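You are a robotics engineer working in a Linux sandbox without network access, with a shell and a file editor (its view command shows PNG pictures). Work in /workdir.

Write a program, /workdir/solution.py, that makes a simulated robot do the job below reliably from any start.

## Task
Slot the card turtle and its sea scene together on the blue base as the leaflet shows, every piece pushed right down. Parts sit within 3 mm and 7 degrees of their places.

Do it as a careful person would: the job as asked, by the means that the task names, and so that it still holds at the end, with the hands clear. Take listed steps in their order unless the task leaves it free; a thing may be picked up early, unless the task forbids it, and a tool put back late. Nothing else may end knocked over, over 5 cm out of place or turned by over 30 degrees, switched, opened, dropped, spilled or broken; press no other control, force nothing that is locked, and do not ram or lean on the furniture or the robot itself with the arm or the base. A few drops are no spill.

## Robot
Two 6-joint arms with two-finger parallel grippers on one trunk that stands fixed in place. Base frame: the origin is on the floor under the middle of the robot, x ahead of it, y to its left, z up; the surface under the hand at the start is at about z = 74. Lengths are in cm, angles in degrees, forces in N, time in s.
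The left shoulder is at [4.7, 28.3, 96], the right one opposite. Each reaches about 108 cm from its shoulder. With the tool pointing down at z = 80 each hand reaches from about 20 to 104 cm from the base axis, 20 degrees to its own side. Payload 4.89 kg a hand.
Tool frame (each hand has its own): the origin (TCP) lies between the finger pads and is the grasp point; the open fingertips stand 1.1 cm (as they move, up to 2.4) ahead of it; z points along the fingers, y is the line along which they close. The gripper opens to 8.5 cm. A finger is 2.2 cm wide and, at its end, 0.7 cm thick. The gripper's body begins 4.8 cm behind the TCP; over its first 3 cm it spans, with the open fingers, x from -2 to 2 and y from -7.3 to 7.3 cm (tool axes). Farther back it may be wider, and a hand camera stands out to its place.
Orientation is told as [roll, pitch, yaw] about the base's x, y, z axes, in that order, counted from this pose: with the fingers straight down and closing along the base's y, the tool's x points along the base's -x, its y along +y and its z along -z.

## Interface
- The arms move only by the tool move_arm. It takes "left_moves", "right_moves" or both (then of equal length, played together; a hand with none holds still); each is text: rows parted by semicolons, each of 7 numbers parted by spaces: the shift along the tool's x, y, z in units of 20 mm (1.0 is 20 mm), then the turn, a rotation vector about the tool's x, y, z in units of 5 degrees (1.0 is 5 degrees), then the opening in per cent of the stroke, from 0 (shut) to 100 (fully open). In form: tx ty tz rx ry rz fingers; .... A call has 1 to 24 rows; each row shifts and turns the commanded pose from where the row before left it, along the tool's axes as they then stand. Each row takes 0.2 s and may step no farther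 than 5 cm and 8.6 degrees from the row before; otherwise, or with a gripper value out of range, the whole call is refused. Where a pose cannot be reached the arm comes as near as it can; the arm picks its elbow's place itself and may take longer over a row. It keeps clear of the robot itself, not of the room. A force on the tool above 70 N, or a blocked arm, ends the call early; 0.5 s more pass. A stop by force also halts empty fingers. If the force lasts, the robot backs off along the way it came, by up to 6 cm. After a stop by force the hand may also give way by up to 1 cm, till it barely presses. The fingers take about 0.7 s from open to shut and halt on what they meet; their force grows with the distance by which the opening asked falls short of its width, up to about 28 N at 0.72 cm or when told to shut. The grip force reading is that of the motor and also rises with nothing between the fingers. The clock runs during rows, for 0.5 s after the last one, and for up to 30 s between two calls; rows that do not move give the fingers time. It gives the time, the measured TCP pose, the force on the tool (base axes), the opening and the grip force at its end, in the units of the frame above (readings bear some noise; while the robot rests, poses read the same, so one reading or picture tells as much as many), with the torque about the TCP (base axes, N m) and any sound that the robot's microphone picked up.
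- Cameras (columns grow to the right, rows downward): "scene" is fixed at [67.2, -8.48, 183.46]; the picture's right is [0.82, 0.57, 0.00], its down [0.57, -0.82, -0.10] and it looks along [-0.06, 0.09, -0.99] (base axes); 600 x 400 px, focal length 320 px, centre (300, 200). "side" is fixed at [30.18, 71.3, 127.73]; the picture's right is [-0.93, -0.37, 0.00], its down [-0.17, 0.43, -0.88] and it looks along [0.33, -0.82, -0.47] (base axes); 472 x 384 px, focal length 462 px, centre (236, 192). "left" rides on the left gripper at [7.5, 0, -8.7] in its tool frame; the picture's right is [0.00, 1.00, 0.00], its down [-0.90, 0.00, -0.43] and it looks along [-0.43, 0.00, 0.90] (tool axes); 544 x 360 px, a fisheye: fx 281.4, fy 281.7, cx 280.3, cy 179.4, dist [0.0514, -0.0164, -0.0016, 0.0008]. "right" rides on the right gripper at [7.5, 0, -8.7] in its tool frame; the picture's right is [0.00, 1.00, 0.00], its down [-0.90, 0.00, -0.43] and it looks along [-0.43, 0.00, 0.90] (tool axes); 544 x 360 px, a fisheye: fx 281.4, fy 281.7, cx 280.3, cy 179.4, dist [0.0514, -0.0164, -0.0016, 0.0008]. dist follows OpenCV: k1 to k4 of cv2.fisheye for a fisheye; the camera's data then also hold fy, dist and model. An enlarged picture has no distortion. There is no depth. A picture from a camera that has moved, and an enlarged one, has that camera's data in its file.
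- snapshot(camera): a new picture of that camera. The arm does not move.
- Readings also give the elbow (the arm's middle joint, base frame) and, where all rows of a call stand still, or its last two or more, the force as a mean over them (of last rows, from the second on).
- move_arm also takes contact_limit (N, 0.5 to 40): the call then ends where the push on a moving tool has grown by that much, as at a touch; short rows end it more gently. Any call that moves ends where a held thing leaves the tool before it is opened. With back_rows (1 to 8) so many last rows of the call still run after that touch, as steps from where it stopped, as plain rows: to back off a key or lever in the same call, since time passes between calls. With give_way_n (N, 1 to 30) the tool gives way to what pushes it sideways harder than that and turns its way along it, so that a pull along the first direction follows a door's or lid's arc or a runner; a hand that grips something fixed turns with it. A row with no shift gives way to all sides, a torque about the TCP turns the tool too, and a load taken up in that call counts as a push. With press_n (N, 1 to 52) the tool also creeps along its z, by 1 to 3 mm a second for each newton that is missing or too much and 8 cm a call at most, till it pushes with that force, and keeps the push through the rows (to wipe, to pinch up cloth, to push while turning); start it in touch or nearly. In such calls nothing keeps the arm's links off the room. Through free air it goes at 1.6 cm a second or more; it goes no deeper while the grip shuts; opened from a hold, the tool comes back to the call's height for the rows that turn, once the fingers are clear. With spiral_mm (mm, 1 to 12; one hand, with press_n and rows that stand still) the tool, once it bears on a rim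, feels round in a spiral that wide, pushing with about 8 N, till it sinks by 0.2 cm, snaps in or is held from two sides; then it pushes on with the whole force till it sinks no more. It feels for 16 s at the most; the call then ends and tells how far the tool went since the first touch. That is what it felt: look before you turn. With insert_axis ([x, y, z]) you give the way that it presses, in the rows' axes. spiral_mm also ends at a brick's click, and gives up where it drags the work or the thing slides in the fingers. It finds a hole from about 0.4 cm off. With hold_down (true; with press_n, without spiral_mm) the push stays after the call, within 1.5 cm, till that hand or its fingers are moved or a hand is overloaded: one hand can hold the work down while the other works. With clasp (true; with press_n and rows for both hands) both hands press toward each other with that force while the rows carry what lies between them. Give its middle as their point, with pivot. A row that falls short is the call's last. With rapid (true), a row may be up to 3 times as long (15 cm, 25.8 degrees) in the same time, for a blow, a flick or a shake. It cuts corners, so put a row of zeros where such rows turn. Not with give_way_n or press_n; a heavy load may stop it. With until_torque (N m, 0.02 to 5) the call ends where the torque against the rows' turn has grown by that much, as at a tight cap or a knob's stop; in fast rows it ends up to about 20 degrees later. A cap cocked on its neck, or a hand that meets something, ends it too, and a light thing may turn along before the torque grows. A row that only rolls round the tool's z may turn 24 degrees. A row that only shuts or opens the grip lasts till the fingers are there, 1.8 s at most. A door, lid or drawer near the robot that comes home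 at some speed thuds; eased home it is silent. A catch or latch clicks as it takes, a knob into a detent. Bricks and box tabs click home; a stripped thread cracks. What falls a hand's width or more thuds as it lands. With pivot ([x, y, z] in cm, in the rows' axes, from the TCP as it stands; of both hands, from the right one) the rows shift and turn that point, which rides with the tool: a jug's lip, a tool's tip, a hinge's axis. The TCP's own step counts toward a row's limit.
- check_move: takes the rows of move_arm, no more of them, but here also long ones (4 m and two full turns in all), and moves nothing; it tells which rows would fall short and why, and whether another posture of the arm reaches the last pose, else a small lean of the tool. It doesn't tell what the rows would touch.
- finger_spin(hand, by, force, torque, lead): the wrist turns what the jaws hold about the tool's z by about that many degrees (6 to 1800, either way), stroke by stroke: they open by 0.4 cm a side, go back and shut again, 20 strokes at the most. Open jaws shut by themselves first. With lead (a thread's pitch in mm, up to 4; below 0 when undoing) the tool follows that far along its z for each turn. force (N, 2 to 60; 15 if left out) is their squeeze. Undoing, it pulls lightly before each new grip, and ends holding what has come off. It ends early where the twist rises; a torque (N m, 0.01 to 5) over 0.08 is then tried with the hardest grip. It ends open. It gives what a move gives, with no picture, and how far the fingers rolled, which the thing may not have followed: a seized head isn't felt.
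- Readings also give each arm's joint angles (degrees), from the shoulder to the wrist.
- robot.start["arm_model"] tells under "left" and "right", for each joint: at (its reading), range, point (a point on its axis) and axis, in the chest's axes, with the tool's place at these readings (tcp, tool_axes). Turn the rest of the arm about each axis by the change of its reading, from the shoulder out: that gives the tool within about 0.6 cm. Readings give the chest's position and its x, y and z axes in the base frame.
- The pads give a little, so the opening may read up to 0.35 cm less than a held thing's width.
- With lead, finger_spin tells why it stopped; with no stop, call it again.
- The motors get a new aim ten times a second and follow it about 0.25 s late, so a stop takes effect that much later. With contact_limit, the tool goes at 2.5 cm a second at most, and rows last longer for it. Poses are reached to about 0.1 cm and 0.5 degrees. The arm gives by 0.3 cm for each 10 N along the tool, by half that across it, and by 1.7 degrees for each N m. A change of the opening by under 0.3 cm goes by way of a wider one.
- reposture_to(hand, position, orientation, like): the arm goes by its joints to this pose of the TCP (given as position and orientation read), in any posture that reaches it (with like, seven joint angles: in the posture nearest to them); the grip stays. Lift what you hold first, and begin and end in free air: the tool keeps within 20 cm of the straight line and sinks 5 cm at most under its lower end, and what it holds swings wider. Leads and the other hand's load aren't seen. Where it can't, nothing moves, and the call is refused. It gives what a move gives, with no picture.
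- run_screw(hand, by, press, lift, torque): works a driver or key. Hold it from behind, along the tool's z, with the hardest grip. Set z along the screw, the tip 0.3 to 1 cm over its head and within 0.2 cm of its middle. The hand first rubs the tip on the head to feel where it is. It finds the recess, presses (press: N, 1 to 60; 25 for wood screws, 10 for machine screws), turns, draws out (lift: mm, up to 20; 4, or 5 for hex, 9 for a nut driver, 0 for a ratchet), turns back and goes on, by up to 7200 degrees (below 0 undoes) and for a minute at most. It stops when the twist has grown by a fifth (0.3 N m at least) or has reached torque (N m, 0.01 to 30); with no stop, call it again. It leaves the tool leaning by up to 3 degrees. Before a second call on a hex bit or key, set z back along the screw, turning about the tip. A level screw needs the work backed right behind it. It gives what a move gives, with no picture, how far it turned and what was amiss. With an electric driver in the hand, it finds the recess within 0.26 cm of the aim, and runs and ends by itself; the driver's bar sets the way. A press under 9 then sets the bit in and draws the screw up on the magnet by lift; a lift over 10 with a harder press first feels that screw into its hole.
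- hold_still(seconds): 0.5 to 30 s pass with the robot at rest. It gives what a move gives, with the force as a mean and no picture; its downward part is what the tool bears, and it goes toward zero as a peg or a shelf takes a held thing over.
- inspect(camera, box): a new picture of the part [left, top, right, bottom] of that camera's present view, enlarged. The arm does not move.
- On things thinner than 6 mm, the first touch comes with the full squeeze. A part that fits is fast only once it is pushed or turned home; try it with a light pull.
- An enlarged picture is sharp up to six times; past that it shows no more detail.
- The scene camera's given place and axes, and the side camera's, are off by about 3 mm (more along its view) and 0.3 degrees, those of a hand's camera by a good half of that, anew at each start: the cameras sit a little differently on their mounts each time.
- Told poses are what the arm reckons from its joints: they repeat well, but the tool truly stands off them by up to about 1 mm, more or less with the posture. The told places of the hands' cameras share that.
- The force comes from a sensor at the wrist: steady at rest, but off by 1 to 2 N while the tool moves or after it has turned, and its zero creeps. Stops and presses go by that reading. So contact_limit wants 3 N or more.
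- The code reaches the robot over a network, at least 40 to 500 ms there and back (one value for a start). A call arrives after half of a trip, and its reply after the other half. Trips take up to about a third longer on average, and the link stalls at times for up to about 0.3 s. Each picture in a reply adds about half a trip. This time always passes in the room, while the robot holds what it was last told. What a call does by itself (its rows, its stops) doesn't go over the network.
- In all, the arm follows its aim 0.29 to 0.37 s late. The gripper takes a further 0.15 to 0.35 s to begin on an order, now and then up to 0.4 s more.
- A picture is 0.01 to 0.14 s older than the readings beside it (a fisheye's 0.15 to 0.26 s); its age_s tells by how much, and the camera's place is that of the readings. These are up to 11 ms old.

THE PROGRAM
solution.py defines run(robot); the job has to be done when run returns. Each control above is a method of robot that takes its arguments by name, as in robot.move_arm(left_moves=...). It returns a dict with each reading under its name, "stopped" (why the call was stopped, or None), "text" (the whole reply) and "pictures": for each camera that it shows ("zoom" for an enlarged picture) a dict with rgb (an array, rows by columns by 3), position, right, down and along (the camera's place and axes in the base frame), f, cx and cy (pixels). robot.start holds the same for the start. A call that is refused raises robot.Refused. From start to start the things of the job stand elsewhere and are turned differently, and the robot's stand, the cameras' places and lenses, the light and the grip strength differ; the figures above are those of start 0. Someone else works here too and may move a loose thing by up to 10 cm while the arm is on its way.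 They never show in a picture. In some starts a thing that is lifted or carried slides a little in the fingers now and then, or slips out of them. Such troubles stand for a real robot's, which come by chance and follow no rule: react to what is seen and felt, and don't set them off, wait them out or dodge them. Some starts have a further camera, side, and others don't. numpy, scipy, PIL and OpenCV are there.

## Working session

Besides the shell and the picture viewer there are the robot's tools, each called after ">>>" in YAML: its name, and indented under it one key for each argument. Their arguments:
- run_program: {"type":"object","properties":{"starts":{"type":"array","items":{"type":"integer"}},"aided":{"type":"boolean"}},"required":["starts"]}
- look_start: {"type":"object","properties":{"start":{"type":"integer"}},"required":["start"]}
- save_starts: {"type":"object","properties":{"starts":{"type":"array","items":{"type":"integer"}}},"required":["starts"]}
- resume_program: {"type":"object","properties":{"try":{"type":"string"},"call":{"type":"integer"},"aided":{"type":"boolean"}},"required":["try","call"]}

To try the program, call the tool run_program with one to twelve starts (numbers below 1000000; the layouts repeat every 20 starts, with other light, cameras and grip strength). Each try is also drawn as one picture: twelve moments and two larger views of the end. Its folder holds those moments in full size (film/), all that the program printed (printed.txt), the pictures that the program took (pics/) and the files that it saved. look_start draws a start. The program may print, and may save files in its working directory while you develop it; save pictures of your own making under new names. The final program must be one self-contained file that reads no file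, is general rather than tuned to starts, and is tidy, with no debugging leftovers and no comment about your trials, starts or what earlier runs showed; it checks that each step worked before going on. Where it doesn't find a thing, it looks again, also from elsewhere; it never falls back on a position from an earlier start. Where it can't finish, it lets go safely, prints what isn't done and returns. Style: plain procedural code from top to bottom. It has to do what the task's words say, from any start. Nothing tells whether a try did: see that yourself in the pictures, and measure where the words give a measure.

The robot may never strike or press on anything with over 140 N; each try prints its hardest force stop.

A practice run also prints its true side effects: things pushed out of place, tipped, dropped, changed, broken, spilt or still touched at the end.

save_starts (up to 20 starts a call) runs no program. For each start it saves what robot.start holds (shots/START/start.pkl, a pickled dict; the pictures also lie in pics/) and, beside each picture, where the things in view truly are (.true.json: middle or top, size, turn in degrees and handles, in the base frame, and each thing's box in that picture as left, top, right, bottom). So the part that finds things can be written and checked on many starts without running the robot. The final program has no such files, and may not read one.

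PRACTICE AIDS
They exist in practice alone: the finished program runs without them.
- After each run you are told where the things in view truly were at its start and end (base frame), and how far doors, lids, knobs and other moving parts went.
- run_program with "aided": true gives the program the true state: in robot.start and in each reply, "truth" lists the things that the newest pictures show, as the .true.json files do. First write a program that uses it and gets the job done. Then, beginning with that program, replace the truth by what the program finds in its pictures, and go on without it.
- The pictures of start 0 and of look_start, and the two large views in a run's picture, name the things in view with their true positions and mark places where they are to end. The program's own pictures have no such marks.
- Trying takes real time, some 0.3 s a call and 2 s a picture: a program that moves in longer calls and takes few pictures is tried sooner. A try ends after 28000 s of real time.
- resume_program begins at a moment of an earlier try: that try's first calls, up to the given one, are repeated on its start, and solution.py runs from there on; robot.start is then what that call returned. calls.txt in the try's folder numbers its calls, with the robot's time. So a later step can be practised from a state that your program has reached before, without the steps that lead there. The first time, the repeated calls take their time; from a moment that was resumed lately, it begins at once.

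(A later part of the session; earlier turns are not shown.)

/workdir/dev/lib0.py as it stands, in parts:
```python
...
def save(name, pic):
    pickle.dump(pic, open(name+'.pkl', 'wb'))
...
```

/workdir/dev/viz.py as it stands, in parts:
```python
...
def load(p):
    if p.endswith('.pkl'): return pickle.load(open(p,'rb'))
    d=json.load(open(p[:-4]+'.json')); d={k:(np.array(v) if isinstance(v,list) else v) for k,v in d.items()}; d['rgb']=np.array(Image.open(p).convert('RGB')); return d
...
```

```bash
cd /workdir; ls; ls dev runs; cat dev/lib0.py; cat dev/e2.py
```

```text
dev
pics
runs
shots
solution.py
start0
dev:
ba.py
e1.py
e2.py
e3.py
lib0.py
strokes.pkl
trace.py
trace2.py
viz.py

runs:
002_start1
003_start0
004_start0
005_start0
006_start0
007_start0
008_start0
009_start0
010_start1
010_start2
import numpy as np, cv2, pickle, time
from scipy.spatial.transform import Rotation as Rot
from PIL import Image
R0 = np.diag([-1.0, 1.0, -1.0])
def rot(rpy): return Rot.from_euler('xyz', rpy, degrees=True).as_matrix() @ R0
S = {}
def pose(h):
    r = S['last']
    return np.array(r[h+'_position'], float), rot(r[h+'_orientation'])
def rows_to(p, R, p1, R1, grip, step=4.0, turn=8.0, n=None):
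    rv = Rot.from_matrix(R.T @ R1).as_rotvec()
    if n is None: n = max(1, int(np.ceil(max(np.linalg.norm(p1-p)/step, np.degrees(np.linalg.norm(rv))/turn))))
    out = []; d = (p1-p)/n; Rs = Rot.from_rotvec(rv/n).as_matrix()
    for i in range(n):
        t = R.T @ d / 2.0; w = np.degrees(rv/n)/5.0
        out.append(' '.join('%.4f' % v for v in (*t, *w)) + ' %.1f' % grip)
        R = R @ Rs
    return out
def goto(robot, h, p1, R1, grip=100, step=4.0, still=0, **kw):
    p, R = pose(h)
    rows = rows_to(p, R, np.array(p1, float), R1, grip, step) + ['0 0 0 0 0 0 %.1f' % grip]*still
    for i in range(0, len(rows), 24):
        r = robot.move_arm(**{h+'_moves': ';'.join(rows[i:i+24])}, **kw); S['last'] = r
        if r['stopped']: print('STOP', r['stopped']); break
    print('goto', h, np.round(p1, 2), '->', r[h+'_position'], r[h+'_orientation'], 'F', r[h+'_wrist_force'], 'open', r[h+'_opening'], r[h+'_grip_force'], 't', r['t'], list(r.get('pictures', {})))
    return r
def save(name, pic):
    pickle.dump(pic, open(name+'.pkl', 'wb'))
def zoom(robot, cam, box, name):
    r = robot.inspect(camera=cam, box=[int(b) for b in box]); p = r['pictures']['zoom']; save(name, p)
    print(name, {k: (v.shape if k == 'rgb' else v) for k, v in p.items()}); return p
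def snap(robot, cam, name):
    r = robot.snapshot(camera=cam); p = r['pictures'][cam]; save(name, p); return p
def project(pic, P):
    d = np.asarray(P, float) - pic['position']
    x, y, z = d @ pic['right'], d @ pic['down'], d @ pic['along']
    if pic.get('model') == 'fisheye':
        r = np.hypot(x, y) + 1e-9; th = np.arctan2(r, z); k = pic['dist']
        s = th*(1+k[0]*th**2+k[1]*th**4+k[2]*th**6+k[3]*th**8)/r
        return np.stack([pic['cx']+pic['f']*x*s, pic['cy']+pic['fy']*y*s], -1)
    return np.stack([pic['cx']+pic['f']*x/z, pic['cy']+pic['f']*y/z], -1)
def campose(h):
    p, R = pose(h); c = dict(S['start']['pictures'][h]); c['position'] = p + R @ np.array([7.5, 0, -8.7])
    c['right'] = R @ [0, 1, 0]; c['down'] = R @ [-0.9018, 0, -0.4321]; c['along'] = R @ [-0.4321, 0, 0.9018]
    return c
def zoom_at(robot, h, pts, name, minsize=90):
    uv = project(campose(h), pts); lo, hi = uv.min(0), uv.max(0); c = (lo+hi)/2; s = max((hi-lo).max(), minsize)/2
    b = np.array([c[0]-s, c[1]-s, c[0]+s, c[1]+s]); b = np.clip(b, 0, [544, 360, 544, 360])
    p = robot.inspect(camera=h, box=[int(v) for v in b])['pictures']['zoom']; save(name, p); return p
def look_pose(target, dist, yaw, pitch, aim_up=10):
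    """Tool pose that puts the target aim_up degrees above the picture's middle."""
    R = Rot.from_euler('z', yaw, degrees=True).as_matrix() @ rot([0, pitch, 0])
    a = np.radians(25.6 - aim_up); d = R @ np.array([-np.sin(a), 0, np.cos(a)])
    return np.array(target) - dist*d - R @ np.array([7.5, 0, -8.7]), R
def savepose(name):
    pickle.dump({k: v for k, v in S['last'].items() if k != 'pictures'}, open(name+'_r.pkl', 'wb'))
CMD = {}
def cgo(robot, h, p1, R1, grip=100, step=4.0, still=0, n=None, quiet=False, **kw):
    p, R = CMD.get(h) or pose(h); p1 = np.array(p1, float)
    rows = rows_to(p, R, p1, R1, grip, step, n=n) + ['0 0 0 0 0 0 %.1f' % grip]*still
    for i in range(0, len(rows), 24):
        r = robot.move_arm(**{h+'_moves': ';'.join(rows[i:i+24])}, **kw); S['last'] = r
        if r['stopped']: print('STOP', r['stopped']); break
    CMD[h] = pose(h) if r['stopped'] else (p1, R1)
    q, Q = pose(h); np.set_printoptions(precision=2, suppress=True)
    if not quiet: print(h[0], 'cmd', p1, 'err', q-p1, np.degrees(Rot.from_matrix(Q @ R1.T).as_rotvec()), 'F', r[h+'_wrist_force'], r[h+'_moment'], 'op', r[h+'_opening'], r[h+'_grip_force'], 't', r['t'])
    return r
# name, hand, rack x, rack y of tab (rel. to base centre), place x, place y, tip height, grip offset (base y in rack), is arch
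P = [('long', 'left', 11.6, 32.9, 0, 0, 4.6, 0), ('short', 'left', 0, 32.7, -3, 0, 3.9, 0), ('short', 'right', 0, -32.7, 3, 0, 3.9, 0),
     ('large', 'left', 5.8, 32.7, 0, 0, 5.0, 1.5), ('medium', 'left', -5.8, 33.3, 0, 2.7, 4.7, 1.5), ('medium', 'right', -5.8, -32.3, 0, -2.7, 4.7, -1.5),
     ('small', 'left', -11.6, 32.3, 0, 5.4, 3.5, 1.5), ('small', 'right', -11.6, -31.9, 0, -5.4, 3.5, -1.5),
     ('head', 'left', 5.8, 21.25, 0, 10.1, 4.2, 0.4), ('tail', 'right', -11.6, -23.0, 0, -9.6, 0.9, -0.2),
     ('lflip', 'left', -5.8, 22.5, 7.3, 4.6, 1.7, 0), ('sflip', 'right', -5.8, -21.85, 7.3, -5.0, 1.1, 0),
     ('lflip', 'right', 5.8, -25.1, -7.3, 4.6, 1.7, 0), ('sflip', 'left', -11.6, 23.4, -7.3, -5.0, 1.1, 0),
     ('sign', 'right', 11.6, -32.9, 10.1, 0, 9.0, 0), ('weed', 'left', 11.6, 19.7, 10.1, 10.8, 6.8, 0), ('weed', 'right', 11.6, -22.3, 10.1, -10.8, 6.8, 0),
     ('star', 'left', 0, 20.85, -10.1, 10.8, 1.9, 0), ('coral', 'right', 5.8, -33.3, -10.1, -0.4, 2.0, 0), ('fish', 'right', 0, -20.9, -10.1, -10.6, 1.9, 0)]
def run(robot):
    S['last'] = S['start'] = robot.start; t0 = time.time()
    tr = [t for t in robot.start['truth'] if t['name'] == 'long shell rib'][0]['centre']
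    c = np.array([tr[0]-11.6, tr[1]-32.9, 76.3]); log = {}
    for k, (nm, h, rx, ry, px, py, tip, off) in enumerate(P):
        o = 'right' if h == 'left' else 'left'; sg = 1 if h == 'left' else -1; arch = abs(off) > 1
        R = rot([0, 0, -90*sg]); g = c+[rx, ry+off, tip+2.4]; Z = 92+tip
        if k == 0 or P[k-1][1] != h:
            cgo(robot, o, c+[-8, -sg*28, 24], rot([0, 0, sg*45]), quiet=True)
        cgo(robot, h, [g[0], g[1], 100], R, 22, quiet=True, step=4.9)
        cgo(robot, h, g, R, 22, quiet=True)
        r = cgo(robot, h, g, R, 0, still=2, quiet=True); op = r[h+'_opening']
        cgo(robot, h, g+[0, 0, 2], R, 0, quiet=True)
        cgo(robot, h, [g[0], g[1], Z], R, 0, quiet=True)
        q = c+[px, py+off, tip+2.4]; up = 3.5
        if arch: R = rot([0, 0, 0]); q = c+[-1.5, py, tip+2.4]; up = 8.5
        tgt = c+[px, py, up+tip/2]
        p_, R_ = look_pose(tgt, 40, sg*(75 if arch else 35), -17, -7); cgo(robot, o, p_, R_, quiet=True)
        cgo(robot, h, [q[0], q[1], Z], R, 0, quiet=True)
        r = cgo(robot, h, q+[0, 0, up], R, 0, quiet=True); savepose('h%02d' % k)
        w = {'long': 8.5, 'short': 7.5, 'large': 6.5, 'medium': 6.5, 'small': 5, 'sign': 6}.get(nm, 4); ax = np.array([1, 0, 0] if arch else [0, 1, 0]); b = c+[px, py, 0]
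        zoom_at(robot, o, [b+ax*w+[0, 0, up-1.5], b-ax*w+[0, 0, up-1.5], b+ax*w+[0, 0, up+tip+2], b-ax*w+[0, 0, up+tip+2]], 'obs%02d' % k)
        zoom_at(robot, h, [b+ax*w+[0, 0, up], b-ax*w*0.3+[0, 0, up+tip], b+[0, 0, 0]] if False else [q+[0, 0, up]+R @ v for v in ([0, 0, 0], [w, 3, tip+2], [0, -3, tip+6])], 'own%02d' % k)
        r = cgo(robot, h, q+[0, 0, -0.4], R, 0, n=int((up+.4)/0.38), contact_limit=6, quiet=True)
        print(k, nm, op, r[h+'_opening'], 'end', np.round(pose(h)[0]-q, 2), r[h+'_wrist_force'], 't', r['t'], round(time.time()-t0))
        p = pose(h)[0]
        cgo(robot, h, p, R, 12, still=1, quiet=True)
        cgo(robot, h, [p[0], p[1], 100], R, 12, quiet=True)
        zoom_at(robot, o, [b+ax*w+[0, 0, -1], b-ax*w+[0, 0, -1], b+ax*w+[0, 0, tip+3], b-ax*w+[0, 0, tip+3]], 'set%02d' % k)
        if k == len(P)-1 or P[k+1][1] != h: cgo(robot, h, c+[-8, sg*28, 24], rot([0, 0, -sg*45]), quiet=True)
    p_, R_ = look_pose(c+[0, 0, 3], 35, 0, -15); cgo(robot, 'left', c+[-8, 35, 24], rot([0, 0, 0]), quiet=True); cgo(robot, 'right', p_, R_)
    zoom_at(robot, 'right', [c+[a, b, 3] for a in (-12, 12) for b in (-13, 13)], 'fin0')
    p_, R_ = look_pose(c+[0, 0, 3], 35, 150, -5); cgo(robot, 'right', p_+[0,0,4], R_)
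    zoom_at(robot, 'right', [c+[a, b, 3] for a in (-12, 12) for b in (-13, 13)], 'fin1')
```

```bash
cd /workdir; cat dev/ba.py; cat dev/viz.py; cat dev/trace.py; cat dev/e3.py
```

```text
import sys; sys.path.insert(0,'/workdir/dev')
from viz import *
from scipy.optimize import least_squares
from scipy import ndimage as ndi
def backproj(pic,uv,z):
    uv=np.atleast_2d(uv); d=pic['along']+((uv[:,0]-pic['cx'])/pic['f'])[:,None]*pic['right']+((uv[:,1]-pic['cy'])/pic['f'])[:,None]*pic['down']
    return pic['position']+d*((z-pic['position'][2])/d[:,2])[:,None]
def slots(pic):
    im=pic['rgb'].astype(float); hsv=cv2.cvtColor(pic['rgb'],cv2.COLOR_RGB2HSV)
    blue=(hsv[...,0]>92)&(hsv[...,0]<112)&(hsv[...,1]>60)&(hsv[...,2]>80)
    lab,n=ndi.label(blue); blue=lab==np.argmax(np.bincount(lab.ravel())[1:])+1
    filled=ndi.binary_fill_holes(blue); g=im[...,2]; ref=cv2.medianBlur(pic['rgb'][...,2].copy(),41).astype(float)
    rel=g/np.maximum(ref,1); dark=(rel<0.55)&filled; lab,n=ndi.label(dark); out=[]
    for i in range(1,n+1):
        m=lab==i
        if m.sum()<15: continue
        m2=ndi.binary_dilation(m,iterations=2); w=np.clip((0.75-rel)/0.35,0,1)*m2; ys,xs=np.nonzero(w); ww=w[ys,xs]
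        P=backproj(pic,np.c_[xs+.5,ys+.5],76.2); c=(P*ww[:,None]).sum(0)/ww.sum(); sd=np.sqrt((((P-c)**2)*ww[:,None]).sum(0)/ww.sum())*12**.5
        out.append((project(pic,c),c,sd))
    return out
if __name__=='__main__':
    V=[]
    for h in ('right','left'):
        for k in range(8):
            p=load(f'runs/006_start0/{h}_{k}.pkl'); V.append((h,p,slots(p)))
    ref=np.array(sorted([s[1] for s in V[0][2]],key=lambda c:(round(c[0]/1.5),c[1])))[:,:2]; print(len(ref))
    obs=[];sizes={}
    for vi,(h,p,sl) in enumerate(V):
        for uv,c,sd in sl:
            d=np.linalg.norm(ref-c[:2],axis=1)
            if d.min()<1: obs.append((vi,d.argmin(),uv)); sizes.setdefault(d.argmin(),[]).append(sd[:2])
    def cam(p,e):
        M=np.array([p['right'],p['down'],p['along']]).T; q=dict(p); q['position']=p['position']+M@e[:3]
        M=M@Rot.from_rotvec(e[3:6]).as_matrix(); q['right'],q['down'],q['along']=M.T; return q
    def res(x,full=False):
        S_=x[:30].reshape(15,2); z=x[30]; he={'right':x[31:37],'left':x[37:43]}; pv=x[43:].reshape(-1,6)
        cams=[]
        for vi,(h,p,_) in enumerate(V):
            q=cam(p,he[h]+np.r_[0,0,0,pv[vi,3:]]); q['position']=q['position']+pv[vi,:3]; cams.append(q)
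        r=np.concatenate([project(cams[vi],[*S_[j],z])-uv for vi,j,uv in obs])
        if full: return r
        return np.r_[r/0.2,(pv/np.r_[[.05]*3,[.001]*3]).ravel(),x[31:43]/np.tile(np.r_[[.2]*3,[.004]*3],2)]
    s=least_squares(res,np.r_[ref.ravel(),76.2,np.zeros(12+6*16)],loss='soft_l1'); x=s.x
    np.set_printoptions(precision=3,suppress=True,linewidth=150)
    S_=x[:30].reshape(15,2); print('z',x[30],'he',x[31:34],np.degrees(x[34:37]),x[37:40],np.degrees(x[40:43]),'rms',res(x,True).std())
    for j in range(15): print(S_[j]-[64,-8],np.median(sizes[j],0))
    pv=x[43:].reshape(-1,6).copy(); pv[:,3:]*=57.3; print(pv)
import sys; sys.path.insert(0,'/workdir/dev')
from lib0 import *
import json
def load(p):
    if p.endswith('.pkl'): return pickle.load(open(p,'rb'))
    d=json.load(open(p[:-4]+'.json')); d={k:(np.array(v) if isinstance(v,list) else v) for k,v in d.items()}; d['rgb']=np.array(Image.open(p).convert('RGB')); return d
def rectify(pic,o,a,b,ar,br,res):
    A,B=np.meshgrid(np.arange(ar[0],ar[1],res*np.sign(ar[1]-ar[0])),np.arange(br[0],br[1],res*np.sign(br[1]-br[0])))
    P=np.array(o)+A[...,None]*np.array(a)+B[...,None]*np.array(b)
    uv=project(pic,P).astype(np.float32)-0.5
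    return cv2.remap(pic['rgb'],uv[...,0],uv[...,1],cv2.INTER_CUBIC)
def grid(im,ar,br,res,every=1):
    im=im.copy()
    for v in range(int(np.ceil(min(ar))),int(max(ar))+1,every):
        x=int(round(abs(v-ar[0])/res)); cv2.line(im,(x,0),(x,6),(255,0,0)); cv2.putText(im,str(v),(x-8,18),0,0.35,(255,0,0))
        for w in range(int(np.ceil(min(br))),int(max(br))+1,every):
            y=int(round(abs(w-br[0])/res)); cv2.circle(im,(x,y),1,(255,0,255),-1)
    for v in range(int(np.ceil(min(br))),int(max(br))+1,every):
        y=int(round(abs(v-br[0])/res)); cv2.putText(im,str(v),(0,y+4),0,0.35,(255,0,0))
    return im
import sys; sys.path.insert(0,'/workdir/dev')
from viz import *
from scipy import ndimage as ndi
HE={'right':np.r_[-0.022,0.115,0.077,np.radians([-0.107,-0.046,-0.136])],'left':np.r_[-0.002,-0.031,0.082,np.radians([0.263,-0.039,0.094])]}
OFF={'right':np.array([-0.025,0.025,0.005]),'left':np.array([0.03,-0.02,0])}
def fix(p,h):
    e=HE[h]; M=np.array([p['right'],p['down'],p['along']]).T; q=dict(p); q['position']=p['position']+M@e[:3]+OFF[h]
    M=M@Rot.from_rotvec(e[3:6]).as_matrix(); q['right'],q['down'],q['along']=M.T; return q
SRC={'sarch':('left','b0',52.4,24.3),'march':('left','b1',58.2,25.3),'short':('left','b2',64,24.7),'larch':('left','b3',69.8,24.7),'long':('left','b4',75.6,24.9),
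'sflip':('left','s0',52.4,15.4),'lflip':('left','s1',58.2,14.5),'star':('left','s2',64,12.85),'head':('left','s3',69.8,13.25),'weed':('left','s4',75.6,11.7),
'tail':('right','s0',52.4,-31.0),'fish':('right','s2',64,-28.9),'coral':('right','b3',69.8,-41.3),'sign':('right','b4',75.6,-40.9)}
def face(nm,ar,br,res):
    h,f,x,y=SRC[nm]; return rectify(fix(load(f'/workdir/runs/005_start0/{h}_{f}.pkl'),h),[x-0.15,y,76.3],[0,-1,0],[0,0,1],ar,br,res)
if __name__=='__main__':
    def g(nm,ar,br,res): return grid(np.clip(face(nm,ar,br,res)*(1.5 if SRC[nm][0]=='right' else 1.2),0,255).astype('uint8'),ar,br,res)
    r=1/80
    A=np.hstack([g(n,a,(4.4,-0.4),r) for n,a in (('sflip',(-2.2,2.4)),('lflip',(-2.8,3.6)),('star',(-2.5,2.5)))])
    B=np.hstack([g(n,a,(4.4,-0.4),r) for n,a in (('tail',(-2.2,2.4)),('fish',(-3.2,3.2)),('coral',(-2.5,2.5)))])
    w=min(A.shape[1],B.shape[1]); Image.fromarray(np.vstack([A[:,:w],B[:,:w]])).save('/workdir/pics/a.png')
    r=1/70
    Image.fromarray(np.hstack([g(n,a,(12,-0.4),r) for n,a in (('head',(-3.2,2.2)),('weed',(-2.8,2.8)),('sign',(-5.5,1.8)))])).save('/workdir/pics/b.png')
def run(robot):
    S['last'] = S['start'] = robot.start; t0 = time.time()
    tr = [t for t in robot.start['truth'] if t['name'] == 'long shell rib'][0]['centre']
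    c = np.array([tr[0]-11.6, tr[1]-32.9, 76.3]); print('wall', t0)
    h = 'left'; R = rot([0, 0, -90]); tip = 4.2; g = c+[5.8, 21.25+0.4, tip+2.4]
    cgo(robot, 'right', c+[-8, -30, 26], rot([0, 0, 0]), quiet=True)
    cgo(robot, h, [g[0], g[1], 100], R, 22, quiet=True, step=4.9); cgo(robot, h, g, R, 22, quiet=True); cgo(robot, h, g, R, 0, quiet=True)
    cgo(robot, h, g+[0, 0, 4], R, 0, quiet=True)
    q = c+[0, 10.1+0.4, tip+2.4]; cgo(robot, h, q+[0, 0, 4], R, 0, quiet=True)
    still = lambda n: ';'.join(['0 0 0 0 0 0 0']*n)
    for off, kw, n in (([0, 0], dict(press_n=8), 1), ([0.12, 0], dict(press_n=8), 1), ([0.12, 0], dict(press_n=8, give_way_n=2), 3), ([-0.12, 0.15], dict(press_n=8, give_way_n=2), 10),
                       ([0.3, 0], dict(press_n=8, give_way_n=2), 3), ([0.3, 0], dict(press_n=8, spiral_mm=4), 1), ([0, 0], dict(press_n=8, spiral_mm=4), 1)):
        cgo(robot, h, q+[*off, 1.4], R, 0, quiet=True); ta = S['last']['t']; e0 = pose(h)[0]-q
        r = S['last'] = robot.move_arm(left_moves=still(n), **kw)
        print(off, kw, n, np.round(e0, 2), '->', np.round(pose(h)[0]-q, 2), r[h+'_orientation'], r[h+'_wrist_force'], round(r['t']-ta, 1), r['stopped'], [l for l in r['text'].split('\n') if ':' not in l or not l.startswith(('left', 'right', 'chest', 't:'))])
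        p = pose(h)[0]; r = S['last'] = robot.move_arm(left_moves='0 0 -1 0 0 0 0'); print('   after 2 up', np.round(pose(h)[0]-p, 2)); CMD[h] = pose(h)
    print('wall', time.time())
```

View /workdir/start0/pics/000_scene.png

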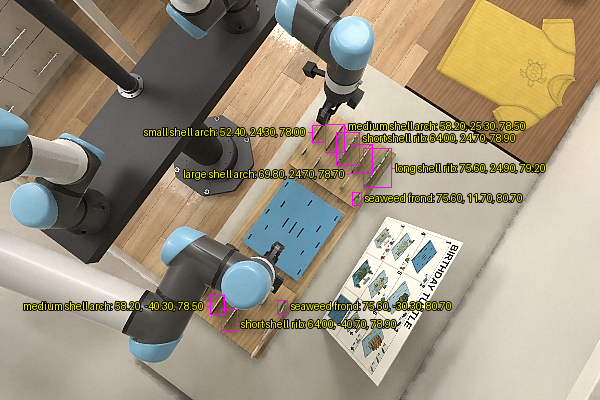

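View /workdir/start0/pics/000_side.png

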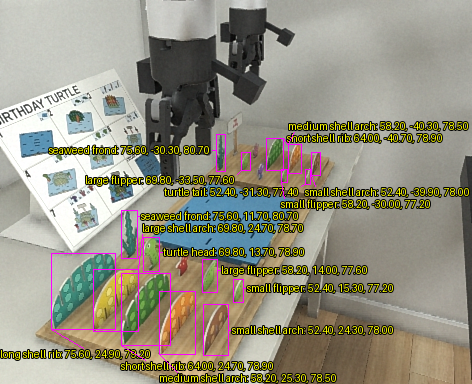

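```bash
cd /workdir; ls runs/009_start0 | head -100; ls runs/005_start0 runs/006_start0; cat runs/009_start0/printed.txt; python -c "
import sys; sys.path.insert(0,'dev')
from viz import *
ims=[cv2.resize(load(f'runs/009_start0/obs{k:02d}.pkl')['rgb'],(300,300),interpolation=cv2.INTER_AREA) for k in range(20)]
Image.fromarray(np.vstack([np.hstack(ims[i*5:i*5+5]) for i in range(4)])).save('pics/a.png')
ims=[cv2.resize(load(f'runs/009_start0/own{k:02d}.pkl')['rgb'],(300,300),interpolation=cv2.INTER_AREA) for k in range(20)]
Image.fromarray(np.vstack([np.hstack(ims[i*5:i*5+5]) for i in range(4)])).save('pics/b.png')
"
```

```text
calls.txt
film
film.png
fin0.pkl
fin1.pkl
h00_r.pkl
h01_r.pkl
h02_r.pkl
h03_r.pkl
h04_r.pkl
h05_r.pkl
h06_r.pkl
h07_r.pkl
h08_r.pkl
h09_r.pkl
h10_r.pkl
h11_r.pkl
h12_r.pkl
h13_r.pkl
h14_r.pkl
h15_r.pkl
h16_r.pkl
h17_r.pkl
h18_r.pkl
h19_r.pkl
obs00.pkl
obs01.pkl
obs02.pkl
obs03.pkl
obs04.pkl
obs05.pkl
obs06.pkl
obs07.pkl
obs08.pkl
obs09.pkl
obs10.pkl
obs11.pkl
obs12.pkl
obs13.pkl
obs14.pkl
obs15.pkl
obs16.pkl
obs17.pkl
obs18.pkl
obs19.pkl
own00.pkl
own01.pkl
own02.pkl
own03.pkl
own04.pkl
own05.pkl
own06.pkl
own07.pkl
own08.pkl
own09.pkl
own10.pkl
own11.pkl
own12.pkl
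own13.pkl
own14.pkl
own15.pkl
own16.pkl
own17.pkl
own18.pkl
own19.pkl
pics
printed.txt
set00.pkl
set01.pkl
set02.pkl
set03.pkl
set04.pkl
set05.pkl
set06.pkl
set07.pkl
set08.pkl
set09.pkl
set10.pkl
set11.pkl
set12.pkl
set13.pkl
set14.pkl
set15.pkl
set16.pkl
set17.pkl
set18.pkl
set19.pkl
solution.py
runs/005_start0:
calls.txt
film
film.png
left_all.pkl
left_b0.pkl
left_b1.pkl
left_b2.pkl
left_b3.pkl
left_b4.pkl
left_s0.pkl
left_s1.pkl
left_s2.pkl
left_s3.pkl
left_s4.pkl
pics
printed.txt
right_all.pkl
right_b0.pkl
right_b1.pkl
right_b2.pkl
right_b3.pkl
right_b4.pkl
right_s0.pkl
right_s1.pkl
right_s2.pkl
right_s3.pkl
right_s4.pkl
solution.py

runs/006_start0:
calls.txt
film
film.png
left_0.pkl
left_0_r.pkl
left_1.pkl
left_1_r.pkl
left_2.pkl
left_2_r.pkl
left_3.pkl
left_3_r.pkl
left_4.pkl
left_4_r.pkl
left_5.pkl
left_5_r.pkl
left_6.pkl
left_6_r.pkl
left_7.pkl
left_7_r.pkl
pics
printed.txt
right_0.pkl
right_0_r.pkl
right_1.pkl
right_1_r.pkl
right_2.pkl
right_2_r.pkl
right_3.pkl
right_3_r.pkl
right_4.pkl
right_4_r.pkl
right_5.pkl
right_5_r.pkl
right_6.pkl
right_6_r.pkl
right_7.pkl
right_7_r.pkl
slot_10.pkl
slot_8.pkl
slot_9.pkl
solution.py
STOP stopped in row 10 (left hand): the force on the tool changed by as much as was asked; the commanded pose now lies on the row's line, as far along as the tool got
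0 long 0.29 0.29 end [ 0.07 -0.07  0.73] [-0.2, -0.1, -0.3] t 22.7 39
STOP stopped in row 10 (left hand): the force on the tool changed by as much as was asked; the commanded pose now lies on the row's line, as far along as the tool got
1 short 0.29 0.29 end [ 0.01  0.07 -0.08] [0.2, -0.3, 0.2] t 47.0 83
STOP stopped in row 9 (right hand): the force on the tool changed by as much as was asked; the commanded pose now lies on the row's line, as far along as the tool got
2 short 0.29 0.29 end [-0.16  0.07  0.88] [0.2, 0.1, 0.8] t 75.2 131
STOP stopped in row 14 (left hand): the force on the tool changed by as much as was asked; the commanded pose now lies on the row's line, as far along as the tool got
3 large 0.31 0.31 end [ 0.01 -0.01  4.19] [0.2, 0.6, 1.1] t 105.3 189
STOP stopped in row 15 (left hand): the force on the tool changed by as much as was asked; the commanded pose now lies on the row's line, as far along as the tool got
4 medium 0.31 0.31 end [ 0.   -0.08  3.63] [0.1, -0.1, -0.8] t 131.6 255
STOP stopped in row 22 (right hand): the force on the tool changed by as much as was asked; the commanded pose now lies on the row's line, as far along as the tool got
5 medium 0.31 0.29 end [0.06 0.05 1.05] [0.0, 0.5, 1.0] t 161.4 336
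STOP stopped in row 22 (left hand): the force on the tool changed by as much as was asked; the commanded pose now lies on the row's line, as far along as the tool got
6 small 0.31 0.29 end [-0.06  0.05  0.95] [0.5, -0.1, 0.7] t 192.5 402
STOP stopped in row 21 (right hand): the force on the tool changed by as much as was asked; the commanded pose now lies on the row's line, as far along as the tool got
7 small 0.31 0.31 end [0.1  0.04 1.05] [0.3, 0.4, 1.0] t 222.4 474
STOP stopped in row 10 (left hand): the force on the tool changed by as much as was asked; the commanded pose now lies on the row's line, as far along as the tool got
8 head 0.31 0.29 end [-0.03 -0.03  0.54] [-0.2, 0.4, -0.1] t 249.6 533
STOP stopped in row 10 (right hand): the force on the tool changed by as much as was asked; the commanded pose now lies on the row's line, as far along as the tool got
9 tail 0.29 0.29 end [ 0.03 -0.    0.6 ] [-0.2, 0.3, 0.0] t 277.6 597
STOP stopped in row 10 (left hand): the force on the tool changed by as much as was asked; the commanded pose now lies on the row's line, as far along as the tool got
10 lflip 0.29 0.29 end [0.03 0.   0.96] [0.2, 1.0, 0.4] t 305.0 626
STOP stopped in row 9 (right hand): the force on the tool changed by as much as was asked; the commanded pose now lies on the row's line, as far along as the tool got
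11 sflip 0.29 0.29 end [-0.01 -0.04  0.85] [-0.7, -0.1, -0.1] t 334.7 660
STOP stopped in row 10 (right hand): the force on the tool changed by as much as was asked; the commanded pose now lies on the row's line, as far along as the tool got
12 lflip 0.29 0.29 end [0.01 0.14 0.72] [0.1, -0.2, -0.6] t 358.8 686
STOP stopped in row 10 (left hand): the force on the tool changed by as much as was asked; the commanded pose now lies on the row's line, as far along as the tool got
13 sflip 0.29 0.29 end [ 0.02  0.02 -0.03] [0.0, -0.5, 0.8] t 387.9 716
STOP stopped in row 10 (right hand): the force on the tool changed by as much as was asked; the commanded pose now lies on the row's line, as far along as the tool got
14 sign 0.29 0.29 end [-0.05 -0.22 -0.3 ] [1.1, -0.1, 1.0] t 417.6 746
STOP stopped in row 10 (left hand): the force on the tool changed by as much as was asked; the commanded pose now lies on the row's line, as far along as the tool got
15 weed 0.29 0.29 end [-0.01  0.06  0.02] [0.0, 0.1, 0.3] t 446.2 779
STOP stopped in row 10 (right hand): the force on the tool changed by as much as was asked; the commanded pose now lies on the row's line, as far along as the tool got
16 weed 0.29 0.29 end [0.03 0.01 0.09] [-0.1, 0.1, 0.7] t 473.7 813
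STOP stopped in row 10 (left hand): the force on the tool changed by as much as was asked; the commanded pose now lies on the row's line, as far along as the tool got
17 star 0.29 0.29 end [-0.02  0.01 -0.05] [-0.1, -0.1, 1.2] t 502.1 851
STOP stopped in row 10 (right hand): the force on the tool changed by as much as was asked; the commanded pose now lies on the row's line, as far along as the tool got
18 coral 0.29 0.29 end [-0.08 -0.01 -0.06] [0.8, 0.3, 0.7] t 532.1 912
STOP stopped in row 10 (right hand): the force on the tool changed by as much as was asked; the commanded pose now lies on the row's line, as far along as the tool got
19 fish 0.29 0.29 end [ 0.06  0.03 -0.01] [0.0, -0.2, 1.0] t 555.2 963
r cmd [ 55.68  -8.   102.96] err [-0.01  0.05 -0.05] [ 0.  -0.2  0. ] F [6.3, 0.1, 3.4] [0.05, 1.03, -0.02] op 8.52 0.1 t 567.9
r cmd [ 67.54 -10.04 108.05] err [ 0.01 -0.01  0.03] [ 0.09 -0.05 -0.01] F [-2.0, -0.4, -2.1] [0.04, -0.28, -0.02] op 8.52 0.1 t 573.3
```

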